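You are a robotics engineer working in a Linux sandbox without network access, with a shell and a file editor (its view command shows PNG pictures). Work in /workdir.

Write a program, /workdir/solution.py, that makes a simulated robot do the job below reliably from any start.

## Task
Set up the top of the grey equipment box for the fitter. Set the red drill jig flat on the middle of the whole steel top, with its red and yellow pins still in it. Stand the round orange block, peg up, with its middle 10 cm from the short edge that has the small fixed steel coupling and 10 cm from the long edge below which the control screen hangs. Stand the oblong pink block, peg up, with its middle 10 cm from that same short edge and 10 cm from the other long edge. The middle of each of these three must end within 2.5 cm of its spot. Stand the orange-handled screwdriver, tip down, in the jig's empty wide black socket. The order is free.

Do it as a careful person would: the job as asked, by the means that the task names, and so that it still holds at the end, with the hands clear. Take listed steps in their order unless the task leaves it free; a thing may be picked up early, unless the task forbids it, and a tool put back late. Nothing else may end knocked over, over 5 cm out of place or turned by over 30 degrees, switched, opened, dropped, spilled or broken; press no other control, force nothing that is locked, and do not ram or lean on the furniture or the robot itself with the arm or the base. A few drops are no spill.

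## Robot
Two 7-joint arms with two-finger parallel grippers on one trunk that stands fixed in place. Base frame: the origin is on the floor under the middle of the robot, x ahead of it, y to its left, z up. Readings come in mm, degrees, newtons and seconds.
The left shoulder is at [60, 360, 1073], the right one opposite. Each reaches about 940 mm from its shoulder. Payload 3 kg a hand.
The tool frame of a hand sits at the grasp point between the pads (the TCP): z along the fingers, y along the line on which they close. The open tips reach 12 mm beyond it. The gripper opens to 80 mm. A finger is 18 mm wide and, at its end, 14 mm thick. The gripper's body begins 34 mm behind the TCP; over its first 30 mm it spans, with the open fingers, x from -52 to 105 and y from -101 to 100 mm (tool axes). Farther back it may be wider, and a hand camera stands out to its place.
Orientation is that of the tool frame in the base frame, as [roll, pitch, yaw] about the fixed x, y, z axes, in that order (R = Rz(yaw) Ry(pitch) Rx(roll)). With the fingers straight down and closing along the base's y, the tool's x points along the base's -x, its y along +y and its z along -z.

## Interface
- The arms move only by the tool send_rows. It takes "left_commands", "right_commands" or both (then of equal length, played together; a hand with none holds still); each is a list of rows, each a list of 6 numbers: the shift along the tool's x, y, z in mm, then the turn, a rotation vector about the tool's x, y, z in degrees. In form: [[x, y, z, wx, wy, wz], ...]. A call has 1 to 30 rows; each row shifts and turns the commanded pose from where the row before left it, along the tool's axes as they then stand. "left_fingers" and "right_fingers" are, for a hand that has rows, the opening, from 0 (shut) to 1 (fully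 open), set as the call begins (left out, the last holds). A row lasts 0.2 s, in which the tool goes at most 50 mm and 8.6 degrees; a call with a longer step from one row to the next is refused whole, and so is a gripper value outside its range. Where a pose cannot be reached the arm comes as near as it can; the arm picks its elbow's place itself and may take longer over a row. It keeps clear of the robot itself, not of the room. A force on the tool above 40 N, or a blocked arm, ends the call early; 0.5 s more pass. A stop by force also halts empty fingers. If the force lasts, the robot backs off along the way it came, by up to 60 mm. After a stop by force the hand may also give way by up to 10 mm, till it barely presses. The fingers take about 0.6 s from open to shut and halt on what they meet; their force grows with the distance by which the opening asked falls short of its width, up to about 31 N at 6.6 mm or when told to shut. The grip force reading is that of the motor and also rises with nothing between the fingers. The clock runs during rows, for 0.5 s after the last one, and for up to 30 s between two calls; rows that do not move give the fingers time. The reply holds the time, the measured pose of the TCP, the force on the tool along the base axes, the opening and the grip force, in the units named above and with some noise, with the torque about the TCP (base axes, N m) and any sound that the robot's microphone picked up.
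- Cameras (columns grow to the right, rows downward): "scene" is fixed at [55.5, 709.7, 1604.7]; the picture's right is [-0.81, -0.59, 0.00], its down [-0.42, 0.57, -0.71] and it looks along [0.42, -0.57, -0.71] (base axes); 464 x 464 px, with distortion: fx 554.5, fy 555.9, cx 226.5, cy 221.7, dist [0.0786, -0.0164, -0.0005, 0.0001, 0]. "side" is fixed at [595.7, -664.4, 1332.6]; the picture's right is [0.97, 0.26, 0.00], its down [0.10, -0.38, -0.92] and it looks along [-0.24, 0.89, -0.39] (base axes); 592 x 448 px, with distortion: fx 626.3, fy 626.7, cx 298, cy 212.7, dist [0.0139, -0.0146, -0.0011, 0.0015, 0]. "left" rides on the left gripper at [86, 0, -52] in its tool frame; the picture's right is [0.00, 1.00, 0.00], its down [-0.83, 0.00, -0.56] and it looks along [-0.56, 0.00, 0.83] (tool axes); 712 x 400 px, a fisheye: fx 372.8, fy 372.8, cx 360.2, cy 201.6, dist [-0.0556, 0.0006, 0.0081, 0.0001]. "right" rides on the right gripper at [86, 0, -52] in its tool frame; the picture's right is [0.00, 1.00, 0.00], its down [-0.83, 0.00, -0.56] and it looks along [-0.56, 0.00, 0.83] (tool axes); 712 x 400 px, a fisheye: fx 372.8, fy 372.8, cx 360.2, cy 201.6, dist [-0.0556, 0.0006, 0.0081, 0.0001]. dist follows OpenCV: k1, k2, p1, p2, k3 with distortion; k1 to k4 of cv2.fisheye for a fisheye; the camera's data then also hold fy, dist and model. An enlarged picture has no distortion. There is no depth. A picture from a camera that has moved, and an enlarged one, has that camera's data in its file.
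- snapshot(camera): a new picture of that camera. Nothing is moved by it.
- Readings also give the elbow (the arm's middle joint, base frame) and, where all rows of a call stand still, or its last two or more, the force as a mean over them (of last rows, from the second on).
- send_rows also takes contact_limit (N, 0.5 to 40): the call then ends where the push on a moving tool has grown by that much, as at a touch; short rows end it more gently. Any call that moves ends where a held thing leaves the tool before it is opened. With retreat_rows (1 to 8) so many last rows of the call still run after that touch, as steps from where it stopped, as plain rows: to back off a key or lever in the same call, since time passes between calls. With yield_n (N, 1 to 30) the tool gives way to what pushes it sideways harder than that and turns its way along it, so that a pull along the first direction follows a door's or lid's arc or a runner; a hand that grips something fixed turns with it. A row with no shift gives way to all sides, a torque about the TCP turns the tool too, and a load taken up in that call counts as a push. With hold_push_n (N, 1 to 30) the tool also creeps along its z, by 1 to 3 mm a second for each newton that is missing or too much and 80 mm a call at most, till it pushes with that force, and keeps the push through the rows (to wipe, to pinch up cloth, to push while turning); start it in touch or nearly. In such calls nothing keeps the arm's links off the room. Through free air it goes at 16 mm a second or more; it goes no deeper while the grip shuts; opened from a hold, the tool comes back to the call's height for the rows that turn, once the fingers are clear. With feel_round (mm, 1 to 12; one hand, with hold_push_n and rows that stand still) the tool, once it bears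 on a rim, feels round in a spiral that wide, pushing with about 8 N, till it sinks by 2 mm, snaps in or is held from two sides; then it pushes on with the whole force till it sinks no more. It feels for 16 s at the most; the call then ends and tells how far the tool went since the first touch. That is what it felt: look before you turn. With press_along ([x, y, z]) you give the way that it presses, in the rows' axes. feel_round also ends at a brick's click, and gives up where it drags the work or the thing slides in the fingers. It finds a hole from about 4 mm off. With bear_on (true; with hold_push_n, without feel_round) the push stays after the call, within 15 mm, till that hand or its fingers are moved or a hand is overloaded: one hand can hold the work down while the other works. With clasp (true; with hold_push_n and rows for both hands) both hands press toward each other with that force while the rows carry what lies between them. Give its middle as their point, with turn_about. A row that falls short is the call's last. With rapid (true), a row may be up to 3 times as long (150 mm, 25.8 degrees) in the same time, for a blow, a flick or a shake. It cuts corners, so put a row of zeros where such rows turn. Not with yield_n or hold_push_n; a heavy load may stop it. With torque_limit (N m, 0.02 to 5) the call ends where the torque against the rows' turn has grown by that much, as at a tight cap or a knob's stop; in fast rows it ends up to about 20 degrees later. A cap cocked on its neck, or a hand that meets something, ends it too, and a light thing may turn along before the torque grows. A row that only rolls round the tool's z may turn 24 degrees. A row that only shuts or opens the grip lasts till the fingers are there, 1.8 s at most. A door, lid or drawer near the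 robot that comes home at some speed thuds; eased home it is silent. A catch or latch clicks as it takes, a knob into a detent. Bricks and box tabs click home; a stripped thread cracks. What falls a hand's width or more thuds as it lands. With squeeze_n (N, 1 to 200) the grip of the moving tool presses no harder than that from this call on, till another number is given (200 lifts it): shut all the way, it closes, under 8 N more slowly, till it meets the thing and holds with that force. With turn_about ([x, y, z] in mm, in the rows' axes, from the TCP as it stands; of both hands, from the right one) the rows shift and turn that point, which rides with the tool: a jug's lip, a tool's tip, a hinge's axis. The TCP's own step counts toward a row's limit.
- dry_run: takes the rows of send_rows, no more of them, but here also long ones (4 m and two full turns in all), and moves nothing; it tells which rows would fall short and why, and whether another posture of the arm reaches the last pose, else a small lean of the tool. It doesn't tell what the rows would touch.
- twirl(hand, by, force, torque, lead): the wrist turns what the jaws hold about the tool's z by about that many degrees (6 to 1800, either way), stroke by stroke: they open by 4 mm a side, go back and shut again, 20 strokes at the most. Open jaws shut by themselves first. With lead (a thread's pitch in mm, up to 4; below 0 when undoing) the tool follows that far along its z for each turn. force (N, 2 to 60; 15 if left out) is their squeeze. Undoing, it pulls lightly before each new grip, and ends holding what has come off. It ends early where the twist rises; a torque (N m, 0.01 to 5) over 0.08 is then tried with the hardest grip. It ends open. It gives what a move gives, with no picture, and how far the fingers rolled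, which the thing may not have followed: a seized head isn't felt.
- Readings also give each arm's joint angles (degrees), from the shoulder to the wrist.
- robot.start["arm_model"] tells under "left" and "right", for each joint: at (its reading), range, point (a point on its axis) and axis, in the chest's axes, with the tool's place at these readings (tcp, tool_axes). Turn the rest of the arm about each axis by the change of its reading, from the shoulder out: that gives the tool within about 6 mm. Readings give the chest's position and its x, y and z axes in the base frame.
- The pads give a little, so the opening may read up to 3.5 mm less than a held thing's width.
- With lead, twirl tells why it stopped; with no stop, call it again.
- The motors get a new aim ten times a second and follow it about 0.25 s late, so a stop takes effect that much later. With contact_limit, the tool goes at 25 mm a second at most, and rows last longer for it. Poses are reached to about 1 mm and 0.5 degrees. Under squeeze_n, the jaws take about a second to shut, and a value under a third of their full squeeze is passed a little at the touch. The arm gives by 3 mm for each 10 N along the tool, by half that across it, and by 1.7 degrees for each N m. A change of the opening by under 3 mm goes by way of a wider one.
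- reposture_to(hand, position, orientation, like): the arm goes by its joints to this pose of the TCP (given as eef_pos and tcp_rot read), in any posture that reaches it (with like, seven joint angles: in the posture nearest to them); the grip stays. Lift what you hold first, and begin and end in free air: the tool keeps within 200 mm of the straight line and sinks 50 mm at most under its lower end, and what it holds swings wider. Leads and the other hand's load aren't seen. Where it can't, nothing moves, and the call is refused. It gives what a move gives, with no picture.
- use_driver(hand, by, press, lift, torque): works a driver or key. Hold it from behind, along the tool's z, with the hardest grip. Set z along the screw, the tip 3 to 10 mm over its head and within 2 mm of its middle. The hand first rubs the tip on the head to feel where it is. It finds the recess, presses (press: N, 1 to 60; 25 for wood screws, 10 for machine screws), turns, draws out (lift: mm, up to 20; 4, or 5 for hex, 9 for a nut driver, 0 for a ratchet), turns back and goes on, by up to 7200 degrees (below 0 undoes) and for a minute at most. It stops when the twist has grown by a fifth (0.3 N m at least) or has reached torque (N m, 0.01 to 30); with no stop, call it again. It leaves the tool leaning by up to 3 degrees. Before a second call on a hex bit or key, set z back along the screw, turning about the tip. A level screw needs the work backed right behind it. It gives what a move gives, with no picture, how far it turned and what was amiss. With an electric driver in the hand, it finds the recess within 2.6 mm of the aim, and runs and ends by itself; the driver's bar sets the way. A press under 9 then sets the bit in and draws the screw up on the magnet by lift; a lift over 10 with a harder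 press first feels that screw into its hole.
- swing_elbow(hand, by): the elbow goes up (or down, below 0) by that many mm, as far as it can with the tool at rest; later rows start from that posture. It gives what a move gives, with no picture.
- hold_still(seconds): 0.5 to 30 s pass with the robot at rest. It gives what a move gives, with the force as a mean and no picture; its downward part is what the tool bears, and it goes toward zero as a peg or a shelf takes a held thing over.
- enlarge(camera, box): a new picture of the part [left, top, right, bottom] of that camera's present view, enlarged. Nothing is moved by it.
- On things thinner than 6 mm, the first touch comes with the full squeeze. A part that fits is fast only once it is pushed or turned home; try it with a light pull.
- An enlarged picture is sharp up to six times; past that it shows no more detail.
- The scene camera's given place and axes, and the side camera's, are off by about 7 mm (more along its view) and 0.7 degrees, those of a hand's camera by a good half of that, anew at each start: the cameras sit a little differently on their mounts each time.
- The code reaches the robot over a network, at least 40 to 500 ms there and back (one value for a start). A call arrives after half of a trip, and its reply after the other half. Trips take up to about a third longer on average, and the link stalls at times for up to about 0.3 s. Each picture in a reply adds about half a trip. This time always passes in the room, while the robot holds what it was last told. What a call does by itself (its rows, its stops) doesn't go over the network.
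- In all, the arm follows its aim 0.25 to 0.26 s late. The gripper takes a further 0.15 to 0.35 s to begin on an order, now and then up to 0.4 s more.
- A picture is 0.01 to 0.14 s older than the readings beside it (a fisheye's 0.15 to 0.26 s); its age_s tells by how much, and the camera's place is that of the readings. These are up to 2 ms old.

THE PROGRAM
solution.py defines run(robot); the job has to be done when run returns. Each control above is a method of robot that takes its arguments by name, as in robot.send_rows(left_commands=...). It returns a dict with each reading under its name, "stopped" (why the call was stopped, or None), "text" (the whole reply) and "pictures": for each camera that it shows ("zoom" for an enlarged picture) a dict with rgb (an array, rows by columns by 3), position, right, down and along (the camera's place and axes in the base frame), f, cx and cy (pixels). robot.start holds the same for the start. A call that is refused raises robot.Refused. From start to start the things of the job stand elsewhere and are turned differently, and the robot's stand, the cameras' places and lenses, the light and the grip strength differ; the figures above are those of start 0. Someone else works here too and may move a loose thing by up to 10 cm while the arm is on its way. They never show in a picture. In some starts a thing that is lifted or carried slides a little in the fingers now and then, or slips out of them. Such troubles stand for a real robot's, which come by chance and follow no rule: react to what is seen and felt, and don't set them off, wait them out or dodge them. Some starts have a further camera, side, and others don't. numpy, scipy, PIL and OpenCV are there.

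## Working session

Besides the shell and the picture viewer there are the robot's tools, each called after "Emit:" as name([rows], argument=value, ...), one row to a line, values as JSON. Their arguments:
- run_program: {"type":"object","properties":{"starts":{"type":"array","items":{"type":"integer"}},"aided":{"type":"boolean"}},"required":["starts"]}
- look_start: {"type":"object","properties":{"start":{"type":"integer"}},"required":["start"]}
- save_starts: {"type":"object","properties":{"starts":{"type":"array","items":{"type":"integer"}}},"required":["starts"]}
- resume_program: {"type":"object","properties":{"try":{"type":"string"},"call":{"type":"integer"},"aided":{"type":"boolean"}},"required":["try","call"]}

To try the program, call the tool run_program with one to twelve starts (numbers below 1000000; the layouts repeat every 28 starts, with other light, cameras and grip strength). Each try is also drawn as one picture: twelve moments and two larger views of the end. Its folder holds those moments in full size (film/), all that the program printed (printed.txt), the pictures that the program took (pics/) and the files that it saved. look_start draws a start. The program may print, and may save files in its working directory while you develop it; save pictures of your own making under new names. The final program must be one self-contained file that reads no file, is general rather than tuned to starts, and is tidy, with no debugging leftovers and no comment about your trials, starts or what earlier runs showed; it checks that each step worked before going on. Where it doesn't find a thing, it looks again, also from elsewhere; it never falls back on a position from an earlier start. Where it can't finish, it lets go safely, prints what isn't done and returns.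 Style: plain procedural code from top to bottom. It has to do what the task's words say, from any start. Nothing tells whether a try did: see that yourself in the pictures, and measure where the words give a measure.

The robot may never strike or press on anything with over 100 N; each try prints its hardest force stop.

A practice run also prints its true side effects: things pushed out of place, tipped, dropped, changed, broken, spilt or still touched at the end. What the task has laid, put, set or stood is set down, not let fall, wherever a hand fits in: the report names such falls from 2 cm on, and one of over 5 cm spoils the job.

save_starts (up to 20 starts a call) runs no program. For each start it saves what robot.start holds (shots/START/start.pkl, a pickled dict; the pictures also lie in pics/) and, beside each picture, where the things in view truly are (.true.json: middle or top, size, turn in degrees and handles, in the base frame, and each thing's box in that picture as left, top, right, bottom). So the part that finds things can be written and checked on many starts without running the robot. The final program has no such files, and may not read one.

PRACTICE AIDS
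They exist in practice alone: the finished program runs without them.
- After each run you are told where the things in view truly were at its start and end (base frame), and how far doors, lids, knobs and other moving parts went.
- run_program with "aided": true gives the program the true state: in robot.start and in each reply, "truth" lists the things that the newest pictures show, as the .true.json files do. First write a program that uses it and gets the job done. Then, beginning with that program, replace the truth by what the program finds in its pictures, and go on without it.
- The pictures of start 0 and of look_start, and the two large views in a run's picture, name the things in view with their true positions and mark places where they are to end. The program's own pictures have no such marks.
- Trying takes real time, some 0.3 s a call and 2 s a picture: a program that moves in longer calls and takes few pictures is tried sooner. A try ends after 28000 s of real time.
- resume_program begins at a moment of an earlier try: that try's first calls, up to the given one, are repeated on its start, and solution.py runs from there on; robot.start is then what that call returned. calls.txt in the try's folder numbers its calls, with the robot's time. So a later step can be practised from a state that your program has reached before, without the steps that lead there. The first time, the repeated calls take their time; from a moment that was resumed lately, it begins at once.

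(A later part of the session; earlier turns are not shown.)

Emit:
run_program(starts=[0,1,6,11,17,21,23,31], aided=true)

```text
start 0: the program ran to its end; ended at 45 s after 32 calls; force stops 0; side effects: none; picture: runs/006_start0/film.png
truly, at the start (base frame, mm): drill jig middle [369.0, 110.0, 887.0], turned 180.0 degrees; equipment box top top [479.0, 210.0, 866.0], turned -180.0 degrees; round locating nest middle [653.0, -110.0, 907.0], turned 180.0 degrees; oblong locating nest middle [314.0, -115.0, 907.0], turned -179.0 degrees; torque driver middle [629.0, 160.0, 879.0], turned 180.0 degrees; jig's bush socket top [369.0, 45.0, 867.0], turned 180.0 degrees; coupling dust cap middle [483.0, 465.0, 909.0], turned -180.0 degrees; sealed kit pack middle [488.0, -105.0, 906.0], turned -179.0 degrees; sealed kit pack middle [490.0, -105.0, 879.0], turned -180.0 degrees; yellow locating pin middle [369.0, 110.0, 911.0], turned 180.0 degrees; red locating pin middle [369.0, 175.0, 919.0], turned 180.0 degrees
truly, at the end (base frame, mm): drill jig middle [369.0, 110.0, 887.0], turned 180.0 degrees; equipment box top top [479.0, 210.0, 866.0], turned -180.0 degrees; round locating nest middle [653.0, -110.0, 907.0], turned 180.0 degrees; oblong locating nest middle [314.0, -115.0, 907.0], turned -179.0 degrees; torque driver middle [629.0, 160.0, 879.0], turned 180.0 degrees; jig's bush socket top [369.0, 45.0, 867.0], turned 180.0 degrees; coupling dust cap middle [483.0, 465.0, 909.0], turned -180.0 degrees
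truly, parts that move: equipment box isolator turns from 0 (shut) to 90 (open) degrees: 90 at the start, 90 to 90 on the way, 90 at the end; pendant power switch turns from 0 (shut) to 90 (open) degrees: 90 at the start, 90 to 90 on the way, 90 at the end
left [ 340.  540. 1250.] [-0.5  0.2 -0.2] [-22. -40.  -7. 129.  -4.  91.  -8.] [ 0. -0. -0.  0.  0. -0.  0.] fk [0.4 0.3 0.1] 1.6 None
right [ 340. -540. 1250.] [-0.5 -0.3 -0.1] [-22. -40.  -7. 129.  -4.  91.  -8.] [ 0. -0. -0.  0. -0.  0.  0.] fk [ 0.1  0.2 -0.1] 4.1 None
  view (np.int64(0), -30, 1) 5.0 0.22
left [ 563.  280. 1257.] [ 0.  -0.3  0. ] [  6.  15.   1.  69.   4. 126.   9.] [-3. -0.  4.  0. -1. -0.  1.] fk [-0.2  0.3  0.1] 9.8 None
  view (np.int64(0), -20, 1) 5.0 0.2
left [ 352.   80. 1087.] [-0.   0.1 -0.2] [ 39. -22.  11. 138. -15.  71. -63.] [-2. -0.  2.  0.  1. -0. -1.] fk [ 0.1 -0.3 -0.2] 14.2 None
  view (np.int64(0), 10, 1) 5.0 0.23
left [ 324.  147. 1062.] [ 0.   0.2 -0.1] [ 32. -45.   7. 162.   6.  52.  -5.] [-0. -0. -0.  0.  0. -0. -0.] fk [ 0.4 -0.  -0.2] 18.1 None
  view (np.int64(0), -20, 1) 5.0 0.21
left [ 395.  133. 1087.] [ 0.5 -0.2 -0.1] [ 21. -21.   4. 138.  21.  73.  58.] [-1.  0.  1. -0.  0.  0. -0.] fk [ 0.4 -0.2  0.3] 22.0 None
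left [ 340.  540. 1250.] [-0.1  0.4 -0.1] [-22. -40.  -7. 129.  -4.  91.  -8.] [ 0.  0. -0. -0.  0.  0. -0.] fk [-0.1  0.1  0. ] 25.9 None
  view (np.int64(0), -20, 1) 5.0 0.17
right [ 494.   40. 1265.] [ 0.1  0.6 -0.6] [ 33.  22.   6.  58.  11. 115.  43.] [-1.  0.  1. -0. -1. -0.  0.] fk [ 0.4 -0.6  0.2] 29.1 None
  view (np.int64(0), -20, 1) 5.0 0.15
right [ 401.   96. 1087.] [-0.3 -0.   0. ] [ 38.   7.   9. 107.  19.  73.  65.] [-0.  0.  0.  0.  0. -0. -0.] fk [ 0.8 -0.5 -0.8] 32.9 None
  view (np.int64(0), 10, 1) 5.0 0.12
right [ 337.   61. 1062.] [0.  0.2 0.1] [ 45. -12.  11. 136.   3.  46.  -2.] [-3. -0.  2. -0.  1.  0. -1.] fk [ 0.4 -0.1 -0. ] 36.9 None
  view (np.int64(0), -20, 1) 5.0 0.13
right [ 344.  134. 1087.] [-0.5 -0.4  0.3] [ 54.   7.  12. 107. -21.  74. -63.] [-6.  0.  7.  0. -1.  0.  1.] fk [ 0.1  0.1 -0.9] 40.7 None
right [ 340. -540. 1250.] [-0.1  0.3 -0.2] [-22. -40.  -7. 129.  -4.  91.  -8.] [ 0. -0. -0.  0. -0. -0.  0.] fk [ 0.  -0.1  0.1] 45.2 None

start 1: the program ran to its end; ended at 47 s after 32 calls; force stops 0; side effects: none; picture: runs/006_start1/film.png
truly, at the start (base frame, mm): drill jig middle [664.0, 393.0, 887.0], turned 0.0 degrees; equipment box top top [554.0, 293.0, 866.0], turned 0.0 degrees; round locating nest middle [380.0, 613.0, 907.0], turned 0.0 degrees; oblong locating nest middle [719.0, 618.0, 907.0], turned 1.0 degrees; torque driver middle [404.0, 343.0, 879.0], turned 0.0 degrees; jig's bush socket top [664.0, 458.0, 867.0], turned 0.0 degrees; sealed kit pack middle [545.0, 608.0, 906.0], turned 1.0 degrees; coupling dust cap middle [550.0, 38.0, 909.0], turned 0.0 degrees; sealed kit pack middle [543.0, 608.0, 879.0], turned 0.0 degrees; yellow locating pin middle [664.0, 393.0, 911.0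], turned 0.0 degrees; red locating pin middle [664.0, 328.0, 919.0], turned 0.0 degrees; pendant power switch middle [311.0, 403.0, 795.0], turned to 90.0 degrees (shut 0.0, open 90.0)
truly, at the end (base frame, mm): drill jig middle [664.0, 393.0, 887.0], turned 0.0 degrees; equipment box top top [554.0, 293.0, 866.0], turned 0.0 degrees; round locating nest middle [380.0, 613.0, 907.0], turned 0.0 degrees; oblong locating nest middle [719.0, 618.0, 907.0], turned 1.0 degrees; torque driver middle [404.0, 343.0, 879.0], turned 0.0 degrees; jig's bush socket top [664.0, 458.0, 867.0], turned 0.0 degrees; sealed kit pack middle [545.0, 608.0, 906.0], turned 1.0 degrees; sealed kit pack middle [543.0, 608.0, 879.0], turned 0.0 degrees
truly, parts that move: pendant power switch turns from 0 (shut) to 90 (open) degrees: 90 at the start, 90 to 90 on the way, 90 at the end; pendant stop button slides from 0 (shut) to 5 (open) mm: 0 at the start, 0 to 0 on the way, 0 at the end; emergency stop button slides from 0 (shut) to 6 (open) mm: 0 at the start, 0 to 0 on the way, 0 at the end; equipment box isolator turns from 0 (shut) to 90 (open) degrees: 90 at the start, 90 to 90 on the way, 90 at the end; antenna turns from 0 (shut) to 180 (open) degrees: 0 at the start, 0 to 0 on the way, 0 at the end; blue reset button slides from 0 (shut) to 3 (open) mm: -0 at the start, -0 to -0 on the way, -0 at the end
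left [ 340.  540. 1250.] [0.1 0.1 0.4] [-22. -40.  -7. 129.  -4.  91.  -8.] [ 0. -0. -0.  0. -0.  0.  0.] fk [-0.3 -0.2 -0.4] 1.6 None
right [ 340. -540. 1250.] [-0.5  0.   0.1] [-22. -40.  -7. 129.  -4.  91.  -8.] [ 0. -0. -0.  0. -0. -0.  0.] fk [ 0.1 -0.3 -0.2] 4.4 None
  view (np.int64(0), -20, 1) 5.0 0.21
left [ 569.  463. 1265.] [ 0.1 -0.3  0.3] [ -8.   9.  -2.  76.  -3. 115. -11.] [-3.  0.  4. -0. -0.  0.  1.] fk [-0.1  0.1 -0.4] 10.4 None
  view (np.int64(0), -20, 1) 5.0 0.23
left [ 672.  359. 1087.] [-0.4  0.   0.1] [  5.  14.   0.  97. -20.  76. -65.] [-1. -0.  1.  0. -0.  0.  0.] fk [ 0.2 -0.  -0.4] 14.6 None
  view (np.int64(0), 10, 1) 5.0 0.22
left [ 606.  390. 1062.] [-0.1  0.3  0.1] [ -3.  -4.  -1. 128.  -0.  46.   0.] [ 3.  0. -3. -0. -0.  0.  0.] fk [ 0.3 -0.5 -0.4] 18.8 None
  view (np.int64(0), -20, 1) 5.0 0.25
left [ 668.  428. 1087.] [0.  0.3 0.3] [-11.  14.  -2.  97.  20.  76.  65.] [ 1. -0. -1.  0.  0. -0. -0.] fk [-0.1  0.6 -0.5] 23.1 None
left [ 340.  540. 1250.] [-0.6  0.2 -0.2] [-22. -40.  -7. 129.  -4.  91.  -8.] [ 0. -0. -0.  0. -0. -0.  0.] fk [-0.2  0.2 -0.3] 27.4 None
  view (np.int64(0), 0, 1) 25.0 0.21
right [ 431.  223. 1246.] [ 0.1 -0.2  0.1] [ 55.  35.   6.  42.  -4. 103.  59.] [-1.  0.  2.  0. -1.  0.  1.] fk [-0.1 -0.1 -0.4] 31.1 None
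  view (np.int64(75), 20, 1.5) 150.0 0.19
right [ 524.  247. 1160.] [-0.2 -0.   0.2] [47. 28.  8. 73. -7. 60. 10.] [-1. -0.  1.  0. -0. -0.  0.] fk [-0.1 -0.2 -1. ] 35.0 None
  view (np.int64(15), 30, 1.25) 50.0 0.2
right [ 596.  239. 1068.] [ 0.  -0.5 -0.3] [ 41.  34.   8.  80.   8.  38. -25.] [-1. -0.  1.  0. -1. -0.  1.] fk [-0.5  0.3  0.6] 38.6 None
  view (np.int64(-45), 30, 1.25) 110.0 0.22
right [ 652.  204. 1082.] [0.1 0.3 0.7] [ 35.  41.   8.  64.  20.  55. -55.] [ 1.  0. -1. -0.  1.  0. -0.] fk [-0.1  0.1  0.7] 42.1 None
right [ 340. -540. 1250.] [-0.3  0.  -0.5] [-22. -40.  -7. 129.  -4.  91.  -8.] [ 1. -0. -1.  0. -0. -0.  0.] fk [ 0.1 -0.3  0. ] 46.9 None

start 6: the program ran to its end; ended at 43 s after 32 calls; force stops 0; side effects: none; picture: runs/006_start6/film.png
truly, at the start (base frame, mm): drill jig middle [664.0, 367.0, 887.0], turned 0.0 degrees; equipment box top top [554.0, 267.0, 866.0], turned 0.0 degrees; round locating nest middle [380.0, 587.0, 907.0], turned 0.0 degrees; oblong locating nest middle [719.0, 592.0, 907.0], turned 1.0 degrees; torque driver middle [404.0, 317.0, 879.0], turned 0.0 degrees; jig's bush socket top [664.0, 432.0, 867.0], turned 0.0 degrees; coupling dust cap middle [550.0, 12.0, 909.0], turned 0.0 degrees; pendant power switch middle [311.0, 377.0, 795.0], turned to 90.0 degrees (shut 0.0, open 90.0); sealed kit pack middle [545.0, 582.0, 906.0], turned 1.0 degrees; sealed kit pack middle [543.0, 582.0, 879.0], turned 0.0 degrees; red locating pin middle [664.0, 302.0, 919.0], turned 0.0 degrees; pendant stop button middle [311.0, 197.0, 803.0], slid to 0.0 (shut 0.0, open 5.0); yellow locating pin middle [664.0, 367.0, 911.0], turned 0.0 degrees
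truly, at the end (base frame, mm): drill jig middle [664.0, 367.0, 887.0], turned 0.0 degrees; equipment box top top [554.0, 267.0, 866.0], turned 0.0 degrees; round locating nest middle [380.0, 587.0, 907.0], turned 0.0 degrees; oblong locating nest middle [719.0, 592.0, 907.0], turned 1.0 degrees; torque driver middle [404.0, 317.0, 879.0], turned 0.0 degrees; jig's bush socket top [664.0, 432.0, 867.0], turned 0.0 degrees; sealed kit pack middle [545.0, 582.0, 906.0], turned 1.0 degrees; sealed kit pack middle [543.0, 582.0, 879.0], turned 0.0 degrees
truly, parts that move: pendant power switch turns from 0 (shut) to 90 (open) degrees: 90 at the start, 90 to 90 on the way, 90 at the end; pendant stop button slides from 0 (shut) to 5 (open) mm: 0 at the start, 0 to 0 on the way, 0 at the end; equipment box isolator turns from 0 (shut) to 90 (open) degrees: 90 at the start, 90 to 90 on the way, 90 at the end
left [ 340.  540. 1250.] [ 0.3  0.1 -0.4] [-22. -40.  -7. 129.  -4.  91.  -8.] [ 1. -0. -1. -0. -0.  0. -0.] fk [-0.4  0.3  0.3] 1.6 None
right [ 340. -540. 1250.] [-0.2 -0.1  0.6] [-22. -40.  -7. 129.  -4.  91.  -8.] [ 0. -0. -0.  0. -0. -0.  0.] fk [-0.2 -0.4 -0.6] 4.4 None
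  view (np.int64(0), -20, 1) 5.0 0.2
left [ 569.  437. 1265.] [ 0.2 -0.3 -0.4] [ -6.   8.  -1.  77.  -3. 115.  -8.] [-4. -0.  5.  0. -1. -0.  0.] fk [-0.1  0.4 -0.5] 9.5 None
  view (np.int64(0), -20, 1) 5.0 0.2
left [ 670.  333. 1087.] [-0.3  0.   0. ] [  7.  14.   1.  98. -20.  76. -65.] [-1. -0.  1.  0. -0. -0.  0.] fk [ 0.   1.  -0.2] 13.3 None
  view (np.int64(0), 10, 1) 5.0 0.21
left [ 606.  366. 1062.] [ 0.2  0.7 -0.1] [ -1.  -4.  -0. 128.  -0.  46.   0.] [ 3.  0. -3.  0.  0. -0.  0.] fk [-0.2  0.5 -0.2] 17.2 None
  view (np.int64(0), -20, 1) 5.0 0.11
left [ 670.  401. 1087.] [-0.3  0.2  0.2] [-8. 14. -1. 98. 20. 76. 65.] [ 1. -0. -1.  0.  0. -0. -0.] fk [-0.1 -0.2 -0.5] 20.9 None
left [ 340.  540. 1250.] [-0.2 -0.2 -0.2] [-22. -40.  -7. 129.  -4.  91.  -8.] [ 0. -0. -0.  0.  0. -0. -0.] fk [-0.5 -0.  -0.1] 24.8 None
  view (np.int64(0), 0, 1) 25.0 0.21
right [ 431.  197. 1246.] [-0.   0.1 -0.2] [51. 26.  8. 57. -3. 97. 58.] [-1. -0.  1.  0. -1. -0.  0.] fk [ 0.6 -0.4 -0.3] 27.9 None
  view (np.int64(75), 30, 1.25) 140.0 0.18
right [ 531.  233. 1082.] [ 0.  -0.3  0.1] [ 45.  24.   8.  95. -12.  32.  14.] [-1.  0.  2. -0. -1.  0.  0.] fk [ 0.7 -0.4 -0. ] 31.8 None
  view (np.int64(0), 30, 1.25) 35.0 0.16
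right [ 556.  238. 1068.] [-0.3 -0.2  0.2] [43. 28.  8. 91. -6. 32.  4.] [-1.  0.  1.  0. -0. -0.  0.] fk [-0.1  0.3 -0.6] 34.4 None
  view (np.int64(-45), 30, 1) 90.0 0.19
right [ 653.  236. 1042.] [0.5 0.1 0.6] [ 38.  49.   8.  58.  18.  53. -52.] [-1.  0.  1. -0. -1.  0.  1.] fk [ 0.4 -0.1  0.5] 38.0 None
right [ 340. -540. 1250.] [-0.2  0.  -0.3] [-22. -40.  -7. 129.  -4.  91.  -8.] [ 1. -0. -1.  0. -0. -0.  0.] fk [ 0.   0.5 -0.2] 42.7 None

start 11: the program ran to its end; ended at 50 s after 32 calls; force stops 0; side effects: none; picture: runs/006_start11/film.png
truly, at the start (base frame, mm): drill jig middle [588.0, 140.0, 887.0], turned 0.0 degrees; equipment box top top [478.0, 40.0, 866.0], turned 0.0 degrees; round locating nest middle [304.0, 360.0, 907.0], turned 0.0 degrees; oblong locating nest middle [643.0, 365.0, 907.0], turned 1.0 degrees; torque driver middle [328.0, 90.0, 879.0], turned 0.0 degrees; jig's bush socket top [588.0, 205.0, 867.0], turned 0.0 degrees; coupling dust cap middle [474.0, -215.0, 909.0], turned 0.0 degrees; sealed kit pack middle [469.0, 355.0, 906.0], turned 1.0 degrees; red locating pin middle [588.0, 75.0, 919.0], turned 0.0 degrees; sealed kit pack middle [467.0, 355.0, 879.0], turned 0.0 degrees; yellow locating pin middle [588.0, 140.0, 911.0], turned 0.0 degrees; emergency stop button middle [611.0, -277.0, 749.0], slid to 0.0 (shut 0.0, open 6.0)
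truly, at the end (base frame, mm): drill jig middle [588.0, 140.0, 887.0], turned 0.0 degrees; equipment box top top [478.0, 40.0, 866.0], turned 0.0 degrees; round locating nest middle [304.0, 360.0, 907.0], turned 0.0 degrees; oblong locating nest middle [643.0, 365.0, 907.0], turned 1.0 degrees; torque driver middle [328.0, 90.0, 879.0], turned 0.0 degrees; jig's bush socket top [588.0, 205.0, 867.0], turned 0.0 degrees; sealed kit pack middle [469.0, 355.0, 906.0], turned 1.0 degrees; sealed kit pack middle [467.0, 355.0, 879.0], turned 0.0 degrees
truly, parts that move: emergency stop button slides from 0 (shut) to 6 (open) mm: 0 at the start, 0 to 0 on the way, 0 at the end; pendant stop button slides from 0 (shut) to 5 (open) mm: 0 at the start, 0 to 0 on the way, 0 at the end
left [ 340.  540. 1250.] [-0.4  0.2 -0.1] [-22. -40.  -7. 129.  -4.  91.  -8.] [ 0. -0. -0.  0. -0. -0. -0.] fk [0.2 0.1 0.1] 1.8 None
right [ 340. -540. 1250.] [ 1.4  0.3 -1. ] [-22. -40.  -7. 129.  -4.  91.  -8.] [ 1.  0. -0. -0. -0.  0.  0.] fk [-0.2  0.1  0. ] 4.7 None
  view (np.int64(0), -30, 1) 5.0 0.16
left [ 562.  210. 1257.] [ 0.  -0.5 -0.4] [ 11.  18.   2.  65.   8. 126.  17.] [-0.  0.  0. -0.  0.  0.  0.] fk [-0.   0.2  0.3] 11.1 None
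  view (np.int64(0), -20, 1) 5.0 0.22
left [ 580.  106. 1087.] [ 0.1 -0.1  0.1] [ 26.   8.   6. 105. -20.  74. -64.] [-5. -0.  5.  0. -1. -0.  0.] fk [0.5 0.3 0.8] 15.8 None
  view (np.int64(0), 10, 1) 5.0 0.22
left [ 534.  162. 1062.] [0.2 0.4 0.7] [ 18. -10.   4. 134.   1.  46.  -1.] [-2. -0.  2. -0.  1. -0. -1.] fk [ 0.  -0.3 -0.4] 20.1 None
  view (np.int64(0), -20, 1) 5.0 0.21
left [ 607.  169. 1087.] [0.2 0.1 0.4] [ 11.   8.   3. 105.  19.  74.  64.] [-0.  0.  0. -0. -0.  0.  0.] fk [ 0.1 -0.2  0. ] 24.4 None
left [ 340.  540. 1250.] [-0.3  0.  -0.2] [-22. -40.  -7. 129.  -4.  91.  -8.] [ 0.  0. -0. -0. -0.  0.  0.] fk [ 0.2 -0.2  0.2] 28.9 None
  view (np.int64(0), -20, 1) 5.0 0.17
right [ 493.  -30. 1265.] [ 0.  -0.1 -0.3] [ 28.  11.   6.  73.  10. 112.  36.] [-0.  0.  0. -0. -0.  0.  0.] fk [0.5 0.  0.3] 32.4 None
  view (np.int64(0), -20, 1) 5.0 0.17
right [ 616.  119. 1087.] [-0.2  0.  -0.1] [32. 43.  6. 54. 15. 90. 73.] [ 1.  0. -1. -0.  1.  0. -0.] fk [ 0.5 -0.6  0.4] 36.1 None
  view (np.int64(0), 10, 1) 5.0 0.21
right [ 546.  100. 1062.] [-0.3  0.2 -0.1] [ 36.  16.   8. 101.  -3.  53.   2.] [-3.  0.  4.  0. -2. -0.  1.] fk [ 0.3  0.1 -0.1] 40.6 None
  view (np.int64(0), -20, 1) 5.0 0.2
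right [ 569.  169. 1087.] [-0.4 -0.6 -0.4] [ 49.  43.   4.  53. -22.  91. -70.] [-1. -0.  2.  0. -2.  0.  1.] fk [0.2 0.  0.1] 45.1 None
right [ 340. -540. 1250.] [-0.1 -0.8 -0.4] [-22. -40.  -7. 129.  -4.  91.  -8.] [ 0. -0. -0.  0. -0. -0. -0.] fk [0.3 0.6 0.6] 50.2 None

start 17: the program ran to its end; ended at 48 s after 32 calls; force stops 0; side effects: none; picture: runs/006_start17/film.png
truly, at the start (base frame, mm): drill jig middle [714.0, -17.0, 887.0], turned 0.0 degrees; equipment box top top [604.0, -117.0, 866.0], turned 0.0 degrees; round locating nest middle [430.0, 203.0, 907.0], turned 0.0 degrees; oblong locating nest middle [769.0, 208.0, 907.0], turned 1.0 degrees; torque driver middle [454.0, -67.0, 879.0], turned 0.0 degrees; jig's bush socket top [714.0, 48.0, 867.0], turned 0.0 degrees; coupling dust cap middle [600.0, -372.0, 909.0], turned 0.0 degrees; sealed kit pack middle [595.0, 198.0, 906.0], turned 1.0 degrees; sealed kit pack middle [593.0, 198.0, 879.0], turned 0.0 degrees; red locating pin middle [714.0, -82.0, 919.0], turned 0.0 degrees; yellow locating pin middle [714.0, -17.0, 911.0], turned 0.0 degrees; pendant stop button middle [361.0, -187.0, 803.0], slid to 0.0 (shut 0.0, open 5.0); emergency stop button middle [737.0, -434.0, 749.0], slid to 0.0 (shut 0.0, open 6.0); antenna middle [603.0, -424.0, 700.0], turned to 0.0 degrees (shut 0.0, open 180.0)
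truly, at the end (base frame, mm): drill jig middle [714.0, -17.0, 887.0], turned 0.0 degrees; equipment box top top [604.0, -117.0, 866.0], turned 0.0 degrees; round locating nest middle [430.0, 203.0, 907.0], turned 0.0 degrees; oblong locating nest middle [769.0, 208.0, 907.0], turned 1.0 degrees; torque driver middle [454.0, -67.0, 879.0], turned 0.0 degrees; jig's bush socket top [714.0, 48.0, 867.0], turned 0.0 degrees
truly, parts that move: pendant stop button slides from 0 (shut) to 5 (open) mm: 0 at the start, 0 to 0 on the way, 0 at the end; emergency stop button slides from 0 (shut) to 6 (open) mm: 0 at the start, 0 to 0 on the way, 0 at the end; antenna turns from 0 (shut) to 180 (open) degrees: 0 at the start, 0 to 0 on the way, 0 at the end; pendant power switch turns from 0 (shut) to 90 (open) degrees: 90 at the start, 90 to 90 on the way, 90 at the end
left [ 340.  540. 1250.] [-1.1  0.3  0.2] [-22. -40.  -7. 129.  -4.  91.  -8.] [ 0. -0. -0.  0. -0.  0. -0.] fk [ 0.7 -0.3 -0.4] 2.2 None
right [ 340. -540. 1250.] [0.9 0.2 0. ] [-22. -40.  -7. 129.  -4.  91.  -8.] [ 0.  0. -0. -0.  0. -0.  0.] fk [ 0.1 -0.  -0.3] 4.7 None
  view (np.int64(0), -10, 1) 15.0 0.19
left [ 549.   53. 1262.] [-0.5 -0.5 -0.1] [ 26.  12.   5.  74.   4. 103.  32.] [-0. -0.  0.  0.  0. -0.  0.] fk [-0.2 -0.3 -0. ] 9.9 None
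  view (np.int64(0), -10, 1) 5.0 0.24
left [ 714.  -17. 1090.] [ 0.2  0.3 -0.2] [ 32.  47.   2.  45. -11.  90. -77.] [-1.  0.  2. -0. -1.  0.  0.] fk [-0.3 -0.5  0.2] 14.7 None
  view (np.int64(0), 10, 1) 5.0 0.2
left [ 663.   12. 1062.] [ 0.  -0.1  0.2] [25. 21.  5. 94. -2. 55.  1.] [ 2. -0. -2. -0.  1.  0. -0.] fk [ 0.1 -0.5  0.8] 18.8 None
  view (np.int64(0), -10, 1) 5.0 0.21
left [ 714.  -17. 1090.] [ 0.  -0.  -0.3] [25. 47.  4. 45.  7. 90. 78.] [ 2.  0. -3. -1.  2.  0. -1.] fk [ 0.1 -0.2 -0.4] 22.9 None
left [ 340.  540. 1250.] [-0.1  0.  -0.1] [-22. -40.  -7. 129.  -4.  91.  -8.] [ 0. -0. -0.  0.  0. -0.  0.] fk [0.2 0.3 0.3] 27.5 None
  view (np.int64(0), -20, 1) 5.0 0.32
right [ 619. -187. 1265.] [ 0.4  0.2 -0.5] [ 13.  27.   2.  50.   5. 123.  18.] [-1.  0.  1. -0. -1.  0.  0.] fk [ 0.1 -0.5  0.4] 31.5 None
  view (np.int64(0), -20, 1) 5.0 0.19
right [ 735.  -45. 1087.] [ 0.4 -0.5  0.7] [18. 48.  4. 45. 16. 93. 73.] [ 2. -0. -3. -0.  2.  0. -1.] fk [-0.2  0.3  0.1] 35.1 None
  view (np.int64(0), 10, 1) 5.0 0.21
right [ 662.  -44. 1062.] [-0.5 -0.3 -0.2] [23. 18.  5. 98. -2. 54.  1.] [-2. -0.  2.  0. -1. -0.  1.] fk [0.1 0.3 0.6] 39.0 None
  view (np.int64(0), -20, 1) 5.0 0.2
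right [ 703.   16. 1087.] [-0.1 -0.2  0. ] [ 35.  48.   1.  45. -20.  94. -72.] [-1. -1.  2.  1. -2. -1.  0.] fk [-0.5  1.1  0.2] 43.0 None
right [ 340. -540. 1250.] [ 0.3  0.1 -0.4] [-22. -40.  -7. 129.  -4.  91.  -8.] [ 0.  0. -0.  0.  0. -0.  0.] fk [ 0.3  0.3 -0.1] 48.3 None

start 21: the program ran to its end; ended at 49 s after 32 calls; force stops 0; side effects: none; picture: runs/006_start21/film.png
truly, at the start (base frame, mm): drill jig middle [614.0, -27.0, 887.0], turned 0.0 degrees; equipment box top top [504.0, -127.0, 866.0], turned 0.0 degrees; round locating nest middle [330.0, 193.0, 907.0], turned 0.0 degrees; oblong locating nest middle [669.0, 198.0, 907.0], turned 1.0 degrees; torque driver middle [354.0, -77.0, 879.0], turned 0.0 degrees; jig's bush socket top [614.0, 38.0, 867.0], turned 0.0 degrees; sealed kit pack middle [495.0, 188.0, 906.0], turned 1.0 degrees; sealed kit pack middle [493.0, 188.0, 879.0], turned 0.0 degrees; coupling dust cap middle [500.0, -382.0, 909.0], turned 0.0 degrees; yellow locating pin middle [614.0, -27.0, 911.0], turned 0.0 degrees; red locating pin middle [614.0, -92.0, 919.0], turned 0.0 degrees
truly, at the end (base frame, mm): drill jig middle [614.0, -27.0, 887.0], turned 0.0 degrees; equipment box top top [504.0, -127.0, 866.0], turned 0.0 degrees; round locating nest middle [330.0, 193.0, 907.0], turned 0.0 degrees; oblong locating nest middle [669.0, 198.0, 907.0], turned 1.0 degrees; torque driver middle [354.0, -77.0, 879.0], turned 0.0 degrees; jig's bush socket top [614.0, 38.0, 867.0], turned 0.0 degrees; coupling dust cap middle [500.0, -382.0, 909.0], turned 0.0 degrees
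truly, parts that move: pendant power switch turns from 0 (shut) to 90 (open) degrees: 90 at the start, 90 to 90 on the way, 90 at the end; pendant stop button slides from 0 (shut) to 5 (open) mm: 0 at the start, 0 to 0 on the way, 0 at the end
left [ 340.  540. 1250.] [-0.2  0.5 -0.2] [-22. -40.  -7. 129.  -4.  91.  -8.] [ 0.  0. -0. -0. -0.  0.  0.] fk [ 0.3 -0.2 -0.5] 2.0 None
right [ 340. -540. 1250.] [ 0.4  0.1 -0.3] [-22. -40.  -7. 129.  -4.  91.  -8.] [ 0.  0. -0. -0. -0.  0.  0.] fk [ 0.2 -0.2 -0.2] 3.9 None
  view (np.int64(0), -20, 1) 5.0 0.17
left [ 519.   43. 1265.] [ 0.2 -0.4  0.1] [ 26.  15.   5.  68.  10. 114.  34.] [-1.  0.  1. -0. -0. -0.  0.] fk [ 0.  -0.1 -0.5] 10.1 None
  view (np.int64(0), -20, 1) 5.0 0.2
left [ 599.  -59. 1087.] [ 0.3 -0.4 -0.7] [ 39.  28.   6.  77. -22.  83. -67.] [-1.  0.  1. -0. -1.  0.  0.] fk [-0.1  0.2 -0.7] 15.2 None
  view (np.int64(0), 10, 1) 5.0 0.17
left [ 566.    6. 1062.] [-0.1  0.6 -0.1] [ 28.   7.   7. 113.  -1.  49.   1.] [ 5. -0. -5.  0.  1. -0. -1.] fk [-0.  -0.6 -0.1] 19.5 None
  view (np.int64(0), -20, 1) 5.0 0.21
left [ 639.   -2. 1087.] [ 0.3 -0.4  0. ] [23. 28.  5. 77. 17. 82. 69.] [ 0.  0. -1. -0.  0.  0.  0.] fk [-0.3 -0.2 -0.4] 23.9 None
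left [ 340.  540. 1250.] [-0.3  0.7  0. ] [-22. -40.  -7. 129.  -4.  91.  -8.] [ 0.  0. -0. -0.  0.  0.  0.] fk [ 0.6 -0.5  0.1] 28.7 None
  view (np.int64(0), -30, 1) 5.0 0.17
right [ 588. -197. 1257.] [-0.2  0.2  0.1] [ 12.  27.   2.  51.   8. 131.  18.] [-1. -0.  2.  0. -1. -0.  1.] fk [ 0.4 -0.7 -0.2] 32.1 None
  view (np.int64(0), -20, 1) 5.0 0.14
right [ 637.  -53. 1087.] [-0.   0.5 -0.2] [19. 22.  5. 86. 18. 79. 68.] [ 2.  0. -3. -0.  1.  0. -0.] fk [ 0.3  0.2 -0.9] 36.0 None
  view (np.int64(0), 10, 1) 5.0 0.19
right [ 564.  -57. 1062.] [-0.1  0.3  0.1] [ 25.   3.   6. 120.  -0.  48.   0.] [-2.  0.  2. -0. -0.  0.  0.] fk [ 0.4 -0.2  0.5] 40.3 None
  view (np.int64(0), -20, 1) 5.0 0.19
right [ 602.    5. 1087.] [-0.1 -0.5  0. ] [ 35.  22.   6.  86. -21.  80. -65.] [-1. -0.  1.  0. -0.  0.  0.] fk [ 0.5 -0.7 -0.3] 44.6 None
right [ 340. -540. 1250.] [-0.1 -0.3  0.2] [-22. -40.  -7. 129.  -4.  91.  -8.] [ 0. -0. -0.  0. -0. -0.  0.] fk [ 0.1  0.1 -0.3] 49.0 None

start 23: the program ran to its end; ended at 47 s after 32 calls; force stops 0; side effects: none; picture: runs/006_start23/film.png
truly, at the start (base frame, mm): drill jig middle [862.0, 140.0, 887.0], turned 0.0 degrees; equipment box top top [752.0, 40.0, 866.0], turned 0.0 degrees; round locating nest middle [578.0, 360.0, 907.0], turned 0.0 degrees; oblong locating nest middle [917.0, 365.0, 907.0], turned 1.0 degrees; torque driver middle [602.0, 90.0, 879.0], turned 0.0 degrees; jig's bush socket top [862.0, 205.0, 867.0], turned 0.0 degrees; coupling dust cap middle [748.0, -215.0, 909.0], turned 0.0 degrees; sealed kit pack middle [743.0, 355.0, 906.0], turned 1.0 degrees; sealed kit pack middle [741.0, 355.0, 879.0], turned 0.0 degrees; yellow locating pin middle [862.0, 140.0, 911.0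], turned 0.0 degrees
truly, at the end (base frame, mm): drill jig middle [862.0, 140.0, 887.0], turned 0.0 degrees; equipment box top top [752.0, 40.0, 866.0], turned 0.0 degrees; round locating nest middle [578.0, 360.0, 907.0], turned 0.0 degrees; oblong locating nest middle [917.0, 365.0, 907.0], turned 1.0 degrees; torque driver middle [602.0, 90.0, 879.0], turned 0.0 degrees; jig's bush socket top [862.0, 205.0, 867.0], turned 0.0 degrees
truly, parts that move: pendant power switch turns from 0 (shut) to 90 (open) degrees: 90 at the start, 90 to 90 on the way, 90 at the end; pendant stop button slides from 0 (shut) to 5 (open) mm: 0 at the start, 0 to 0 on the way, 0 at the end; equipment box isolator turns from 0 (shut) to 90 (open) degrees: 90 at the start, 90 to 90 on the way, 90 at the end
left [ 340.  540. 1250.] [-0.7  0.4  0.1] [-22. -40.  -7. 129.  -4.  91.  -8.] [ 0.  0. -0. -0. -0.  0. -0.] fk [0.4 0.3 0.2] 1.8 None
right [ 340. -540. 1250.] [0.7 0.4 0.2] [-22. -40.  -7. 129.  -4.  91.  -8.] [ 0.  0. -0. -0. -0.  0.  0.] fk [-0.1  0.4  0.1] 4.6 None
  view (np.int64(0), 0, 1) 25.0 0.24
left [ 629.  210. 1246.] [-0.4  1.6  0.7] [12.  6.  3. 85. -0. 89. 15.] [-4. -0.  4.  0. -0. -0.  0.] fk [0.3 0.6 0.4] 10.1 None
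  view (np.int64(15), 20, 1) 50.0 0.19
left [ 845.  241. 1063.] [-0.3 -0.3 -0. ] [  3.  50.   3.  46.  17.  79. -78.] [-2. -0.  4.  1. -3. -1.  1.] fk [ 0.  -0.  -0.3] 15.2 None
  view (np.int64(0), 10, 1) 5.0 0.24
left [ 806.  155. 1062.] [0.  0.4 0.6] [14. 38.  2. 68. -1. 65.  1.] [ 0.  0. -0. -0.  0.  0. -0.] fk [ 0.  -0.3 -0.2] 19.3 None
  view (np.int64(-15), 20, 1) 50.0 0.19
left [ 796.   62. 1063.] [ 0.5 -0.3 -0.1] [ 27.  50.  -0.  46. -20.  80.  79.] [ 2.  0. -3.  0.  2. -0. -0.] fk [-0.1  0.4  0.1] 23.6 None
left [ 340.  540. 1250.] [-0.7  0.1 -0.1] [-22. -40.  -7. 129.  -4.  91.  -8.] [ 0. -0. -0.  0. -0. -0. -0.] fk [-0.  -0.1  0.1] 28.1 None
  view (np.int64(0), 0, 1) 25.0 0.16
right [ 629.  -30. 1246.] [-0.3 -0.2  0.3] [27. 22.  5. 62. -2. 95. 31.] [-1.  0.  2. -0. -1.  0.  0.] fk [-0.2 -0.2  0.2] 31.8 None
  view (np.int64(45), 30, 1) 90.0 0.13
right [ 731.  147. 1042.] [ 0.1 -0.4  0.8] [ 39.  48.   2.  57. -27.  55.  55.] [ 1. -0. -2.  0.  2. -1. -1.] fk [ 0.1 -0.3  0.3] 34.9 None
  view (np.int64(0), 30, 1) 15.0 0.14
right [ 765.   79. 1031.] [0.2 0.5 0.2] [29. 41.  4. 75. -4. 34.  2.] [-0.  0.  0. -0. -1.  0.  0.] fk [-0.3  0.1 -0.7] 39.0 None
  view (np.int64(-45), 30, 1) 90.0 0.15
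right [ 811.   19. 1042.] [-0.3  0.7 -0.1] [ 20.  48.   5.  58.  20.  53. -53.] [-0.  0.  1. -0. -1.  0.  0.] fk [ 0.2 -0.1  0.3] 42.5 None
right [ 340. -540. 1250.] [ 0.1  0.2 -0.2] [-22. -40.  -7. 129.  -4.  91.  -8.] [ 0.  0. -0. -0.  0.  0. -0.] fk [ 0.  -0.   0.4] 47.0 None

start 31: the program ran to its end; ended at 43 s after 32 calls; force stops 0; side effects: none; picture: runs/006_start31/film.png
truly, at the start (base frame, mm): drill jig middle [614.0, 66.0, 887.0], turned 0.0 degrees; equipment box top top [504.0, -34.0, 866.0], turned 0.0 degrees; round locating nest middle [330.0, 286.0, 907.0], turned 0.0 degrees; oblong locating nest middle [669.0, 291.0, 907.0], turned 1.0 degrees; torque driver middle [354.0, 16.0, 879.0], turned 0.0 degrees; jig's bush socket top [614.0, 131.0, 867.0], turned 0.0 degrees; sealed kit pack middle [495.0, 281.0, 906.0], turned 1.0 degrees; sealed kit pack middle [493.0, 281.0, 879.0], turned 0.0 degrees; red locating pin middle [614.0, 1.0, 919.0], turned 0.0 degrees; coupling dust cap middle [500.0, -289.0, 909.0], turned 0.0 degrees; yellow locating pin middle [614.0, 66.0, 911.0], turned 0.0 degrees
truly, at the end (base frame, mm): drill jig middle [614.0, 66.0, 887.0], turned 0.0 degrees; equipment box top top [504.0, -34.0, 866.0], turned 0.0 degrees; round locating nest middle [330.0, 286.0, 907.0], turned 0.0 degrees; oblong locating nest middle [669.0, 291.0, 907.0], turned 1.0 degrees; torque driver middle [354.0, 16.0, 879.0], turned 0.0 degrees; jig's bush socket top [614.0, 131.0, 867.0], turned 0.0 degrees
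truly, parts that move: pendant power switch turns from 0 (shut) to 90 (open) degrees: 90 at the start, 90 to 90 on the way, 90 at the end; pendant stop button slides from 0 (shut) to 5 (open) mm: 0 at the start, 0 to 0 on the way, 0 at the end
left [ 340.  540. 1250.] [0.1 0.2 0.4] [-22. -40.  -7. 129.  -4.  91.  -8.] [ 0.  0. -0. -0. -0.  0.  0.] fk [ 0.2 -0.4 -0.4] 1.7 None
right [ 340. -540. 1250.] [-0.4 -0.3 -0.4] [-22. -40.  -7. 129.  -4.  91.  -8.] [ 0.  0. -0.  0. -0. -0.  0.] fk [ 0.9  0.3 -0.4] 3.8 None
  view (np.int64(0), -20, 1) 5.0 0.14
left [ 519.  136. 1265.] [ 0.  -0.2 -0.4] [ 18.   6.   4.  80.   8. 112.  25.] [-3.  0.  4. -0. -1. -0.  0.] fk [-0.2 -0.7 -0.7] 8.6 None
  view (np.int64(0), -20, 1) 5.0 0.1
left [ 603.   33. 1087.] [ 0.  -0.1  0.3] [ 32.  18.   6.  91. -21.  78. -65.] [-2.  0.  2. -0. -1.  0.  0.] fk [ 0.2 -0.1  0.1] 12.7 None
  view (np.int64(0), 10, 1) 5.0 0.11
left [ 562.   93. 1062.] [0.3 0.4 0.7] [ 22.  -1.   6. 124.   0.  47.  -0.] [ 3. -0. -3.  0. -0. -0.  1.] fk [-0.1 -0.8 -0. ] 16.3 None
  view (np.int64(0), -20, 1) 5.0 0.19
left [ 635.   93. 1087.] [ 0.5 -0.2 -0.1] [16. 18.  4. 92. 18. 77. 67.] [ 1.  0. -1. -0.  0.  0.  0.] fk [ 0.2 -0.4  0. ] 20.1 None
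left [ 340.  540. 1250.] [0.2 0.6 0. ] [-22. -40.  -7. 129.  -4.  91.  -8.] [ 0. -0. -0. -0. -0.  0.  0.] fk [-0.  -0.9 -0.1] 23.9 None
  view (np.int64(0), -20, 1) 5.0 0.14
right [ 519. -104. 1265.] [ 0.1 -1.1  0.2] [ 21.   9.   5.  77.   9. 113.  28.] [-5. -0.  6.  0. -1. -0.  1.] fk [ 0.5 -0.7 -0.5] 27.1 None
  view (np.int64(0), -20, 1) 5.0 0.22
right [ 640.   43. 1087.] [ 0.3 -0.3  0. ] [26. 34.  5. 68. 16. 85. 71.] [ 1.  0. -2. -0.  1.  0. -1.] fk [ 0.2 -0.6 -0.1] 30.4 None
  view (np.int64(0), 10, 1) 5.0 0.16
right [ 568.   30. 1062.] [-0.4  0.3  0.4] [ 31.  11.   7. 108.  -2.  51.   1.] [-4.  0.  4. -0. -1.  0.  1.] fk [ 0.8 -0.7  0.3] 34.9 None
  view (np.int64(0), -20, 1) 5.0 0.19
right [ 598.   97. 1087.] [ 0.   0.5 -0.4] [ 42.  34.   5.  68. -22.  86. -68.] [-1.  0.  1. -0. -0.  0.  0.] fk [-0.1 -0.6 -0.6] 38.7 None
right [ 340. -540. 1250.] [-0.1  0.5 -0.2] [-22. -40.  -7. 129.  -4.  91.  -8.] [ 0. -0. -0.  0. -0. -0.  0.] fk [-0.2 -1.  -0.2] 42.9 None
```

```bash
cd /workdir; mkdir -p data; for s in 0 1 6 11 17 21 23 31; do cp runs/006_start$s/views.pkl data/v$s.pkl; done; python3 -c "
import pickle,cv2,numpy as np
from PIL import Image
W=Image.new('RGB',(534*3,300*4))
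k=0
for s in (6,23,0,17):
  P=pickle.load(open(f'data/v{s}.pkl','rb'))
  for i in (6,7,10):
    W.paste(Image.fromarray(P[i]['pic']['rgb']).resize((534,300),Image.LANCZOS),((k%3)*534,(k//3)*300));k+=1
W.save('v/a.png')
"
```

```text
(no output)
```

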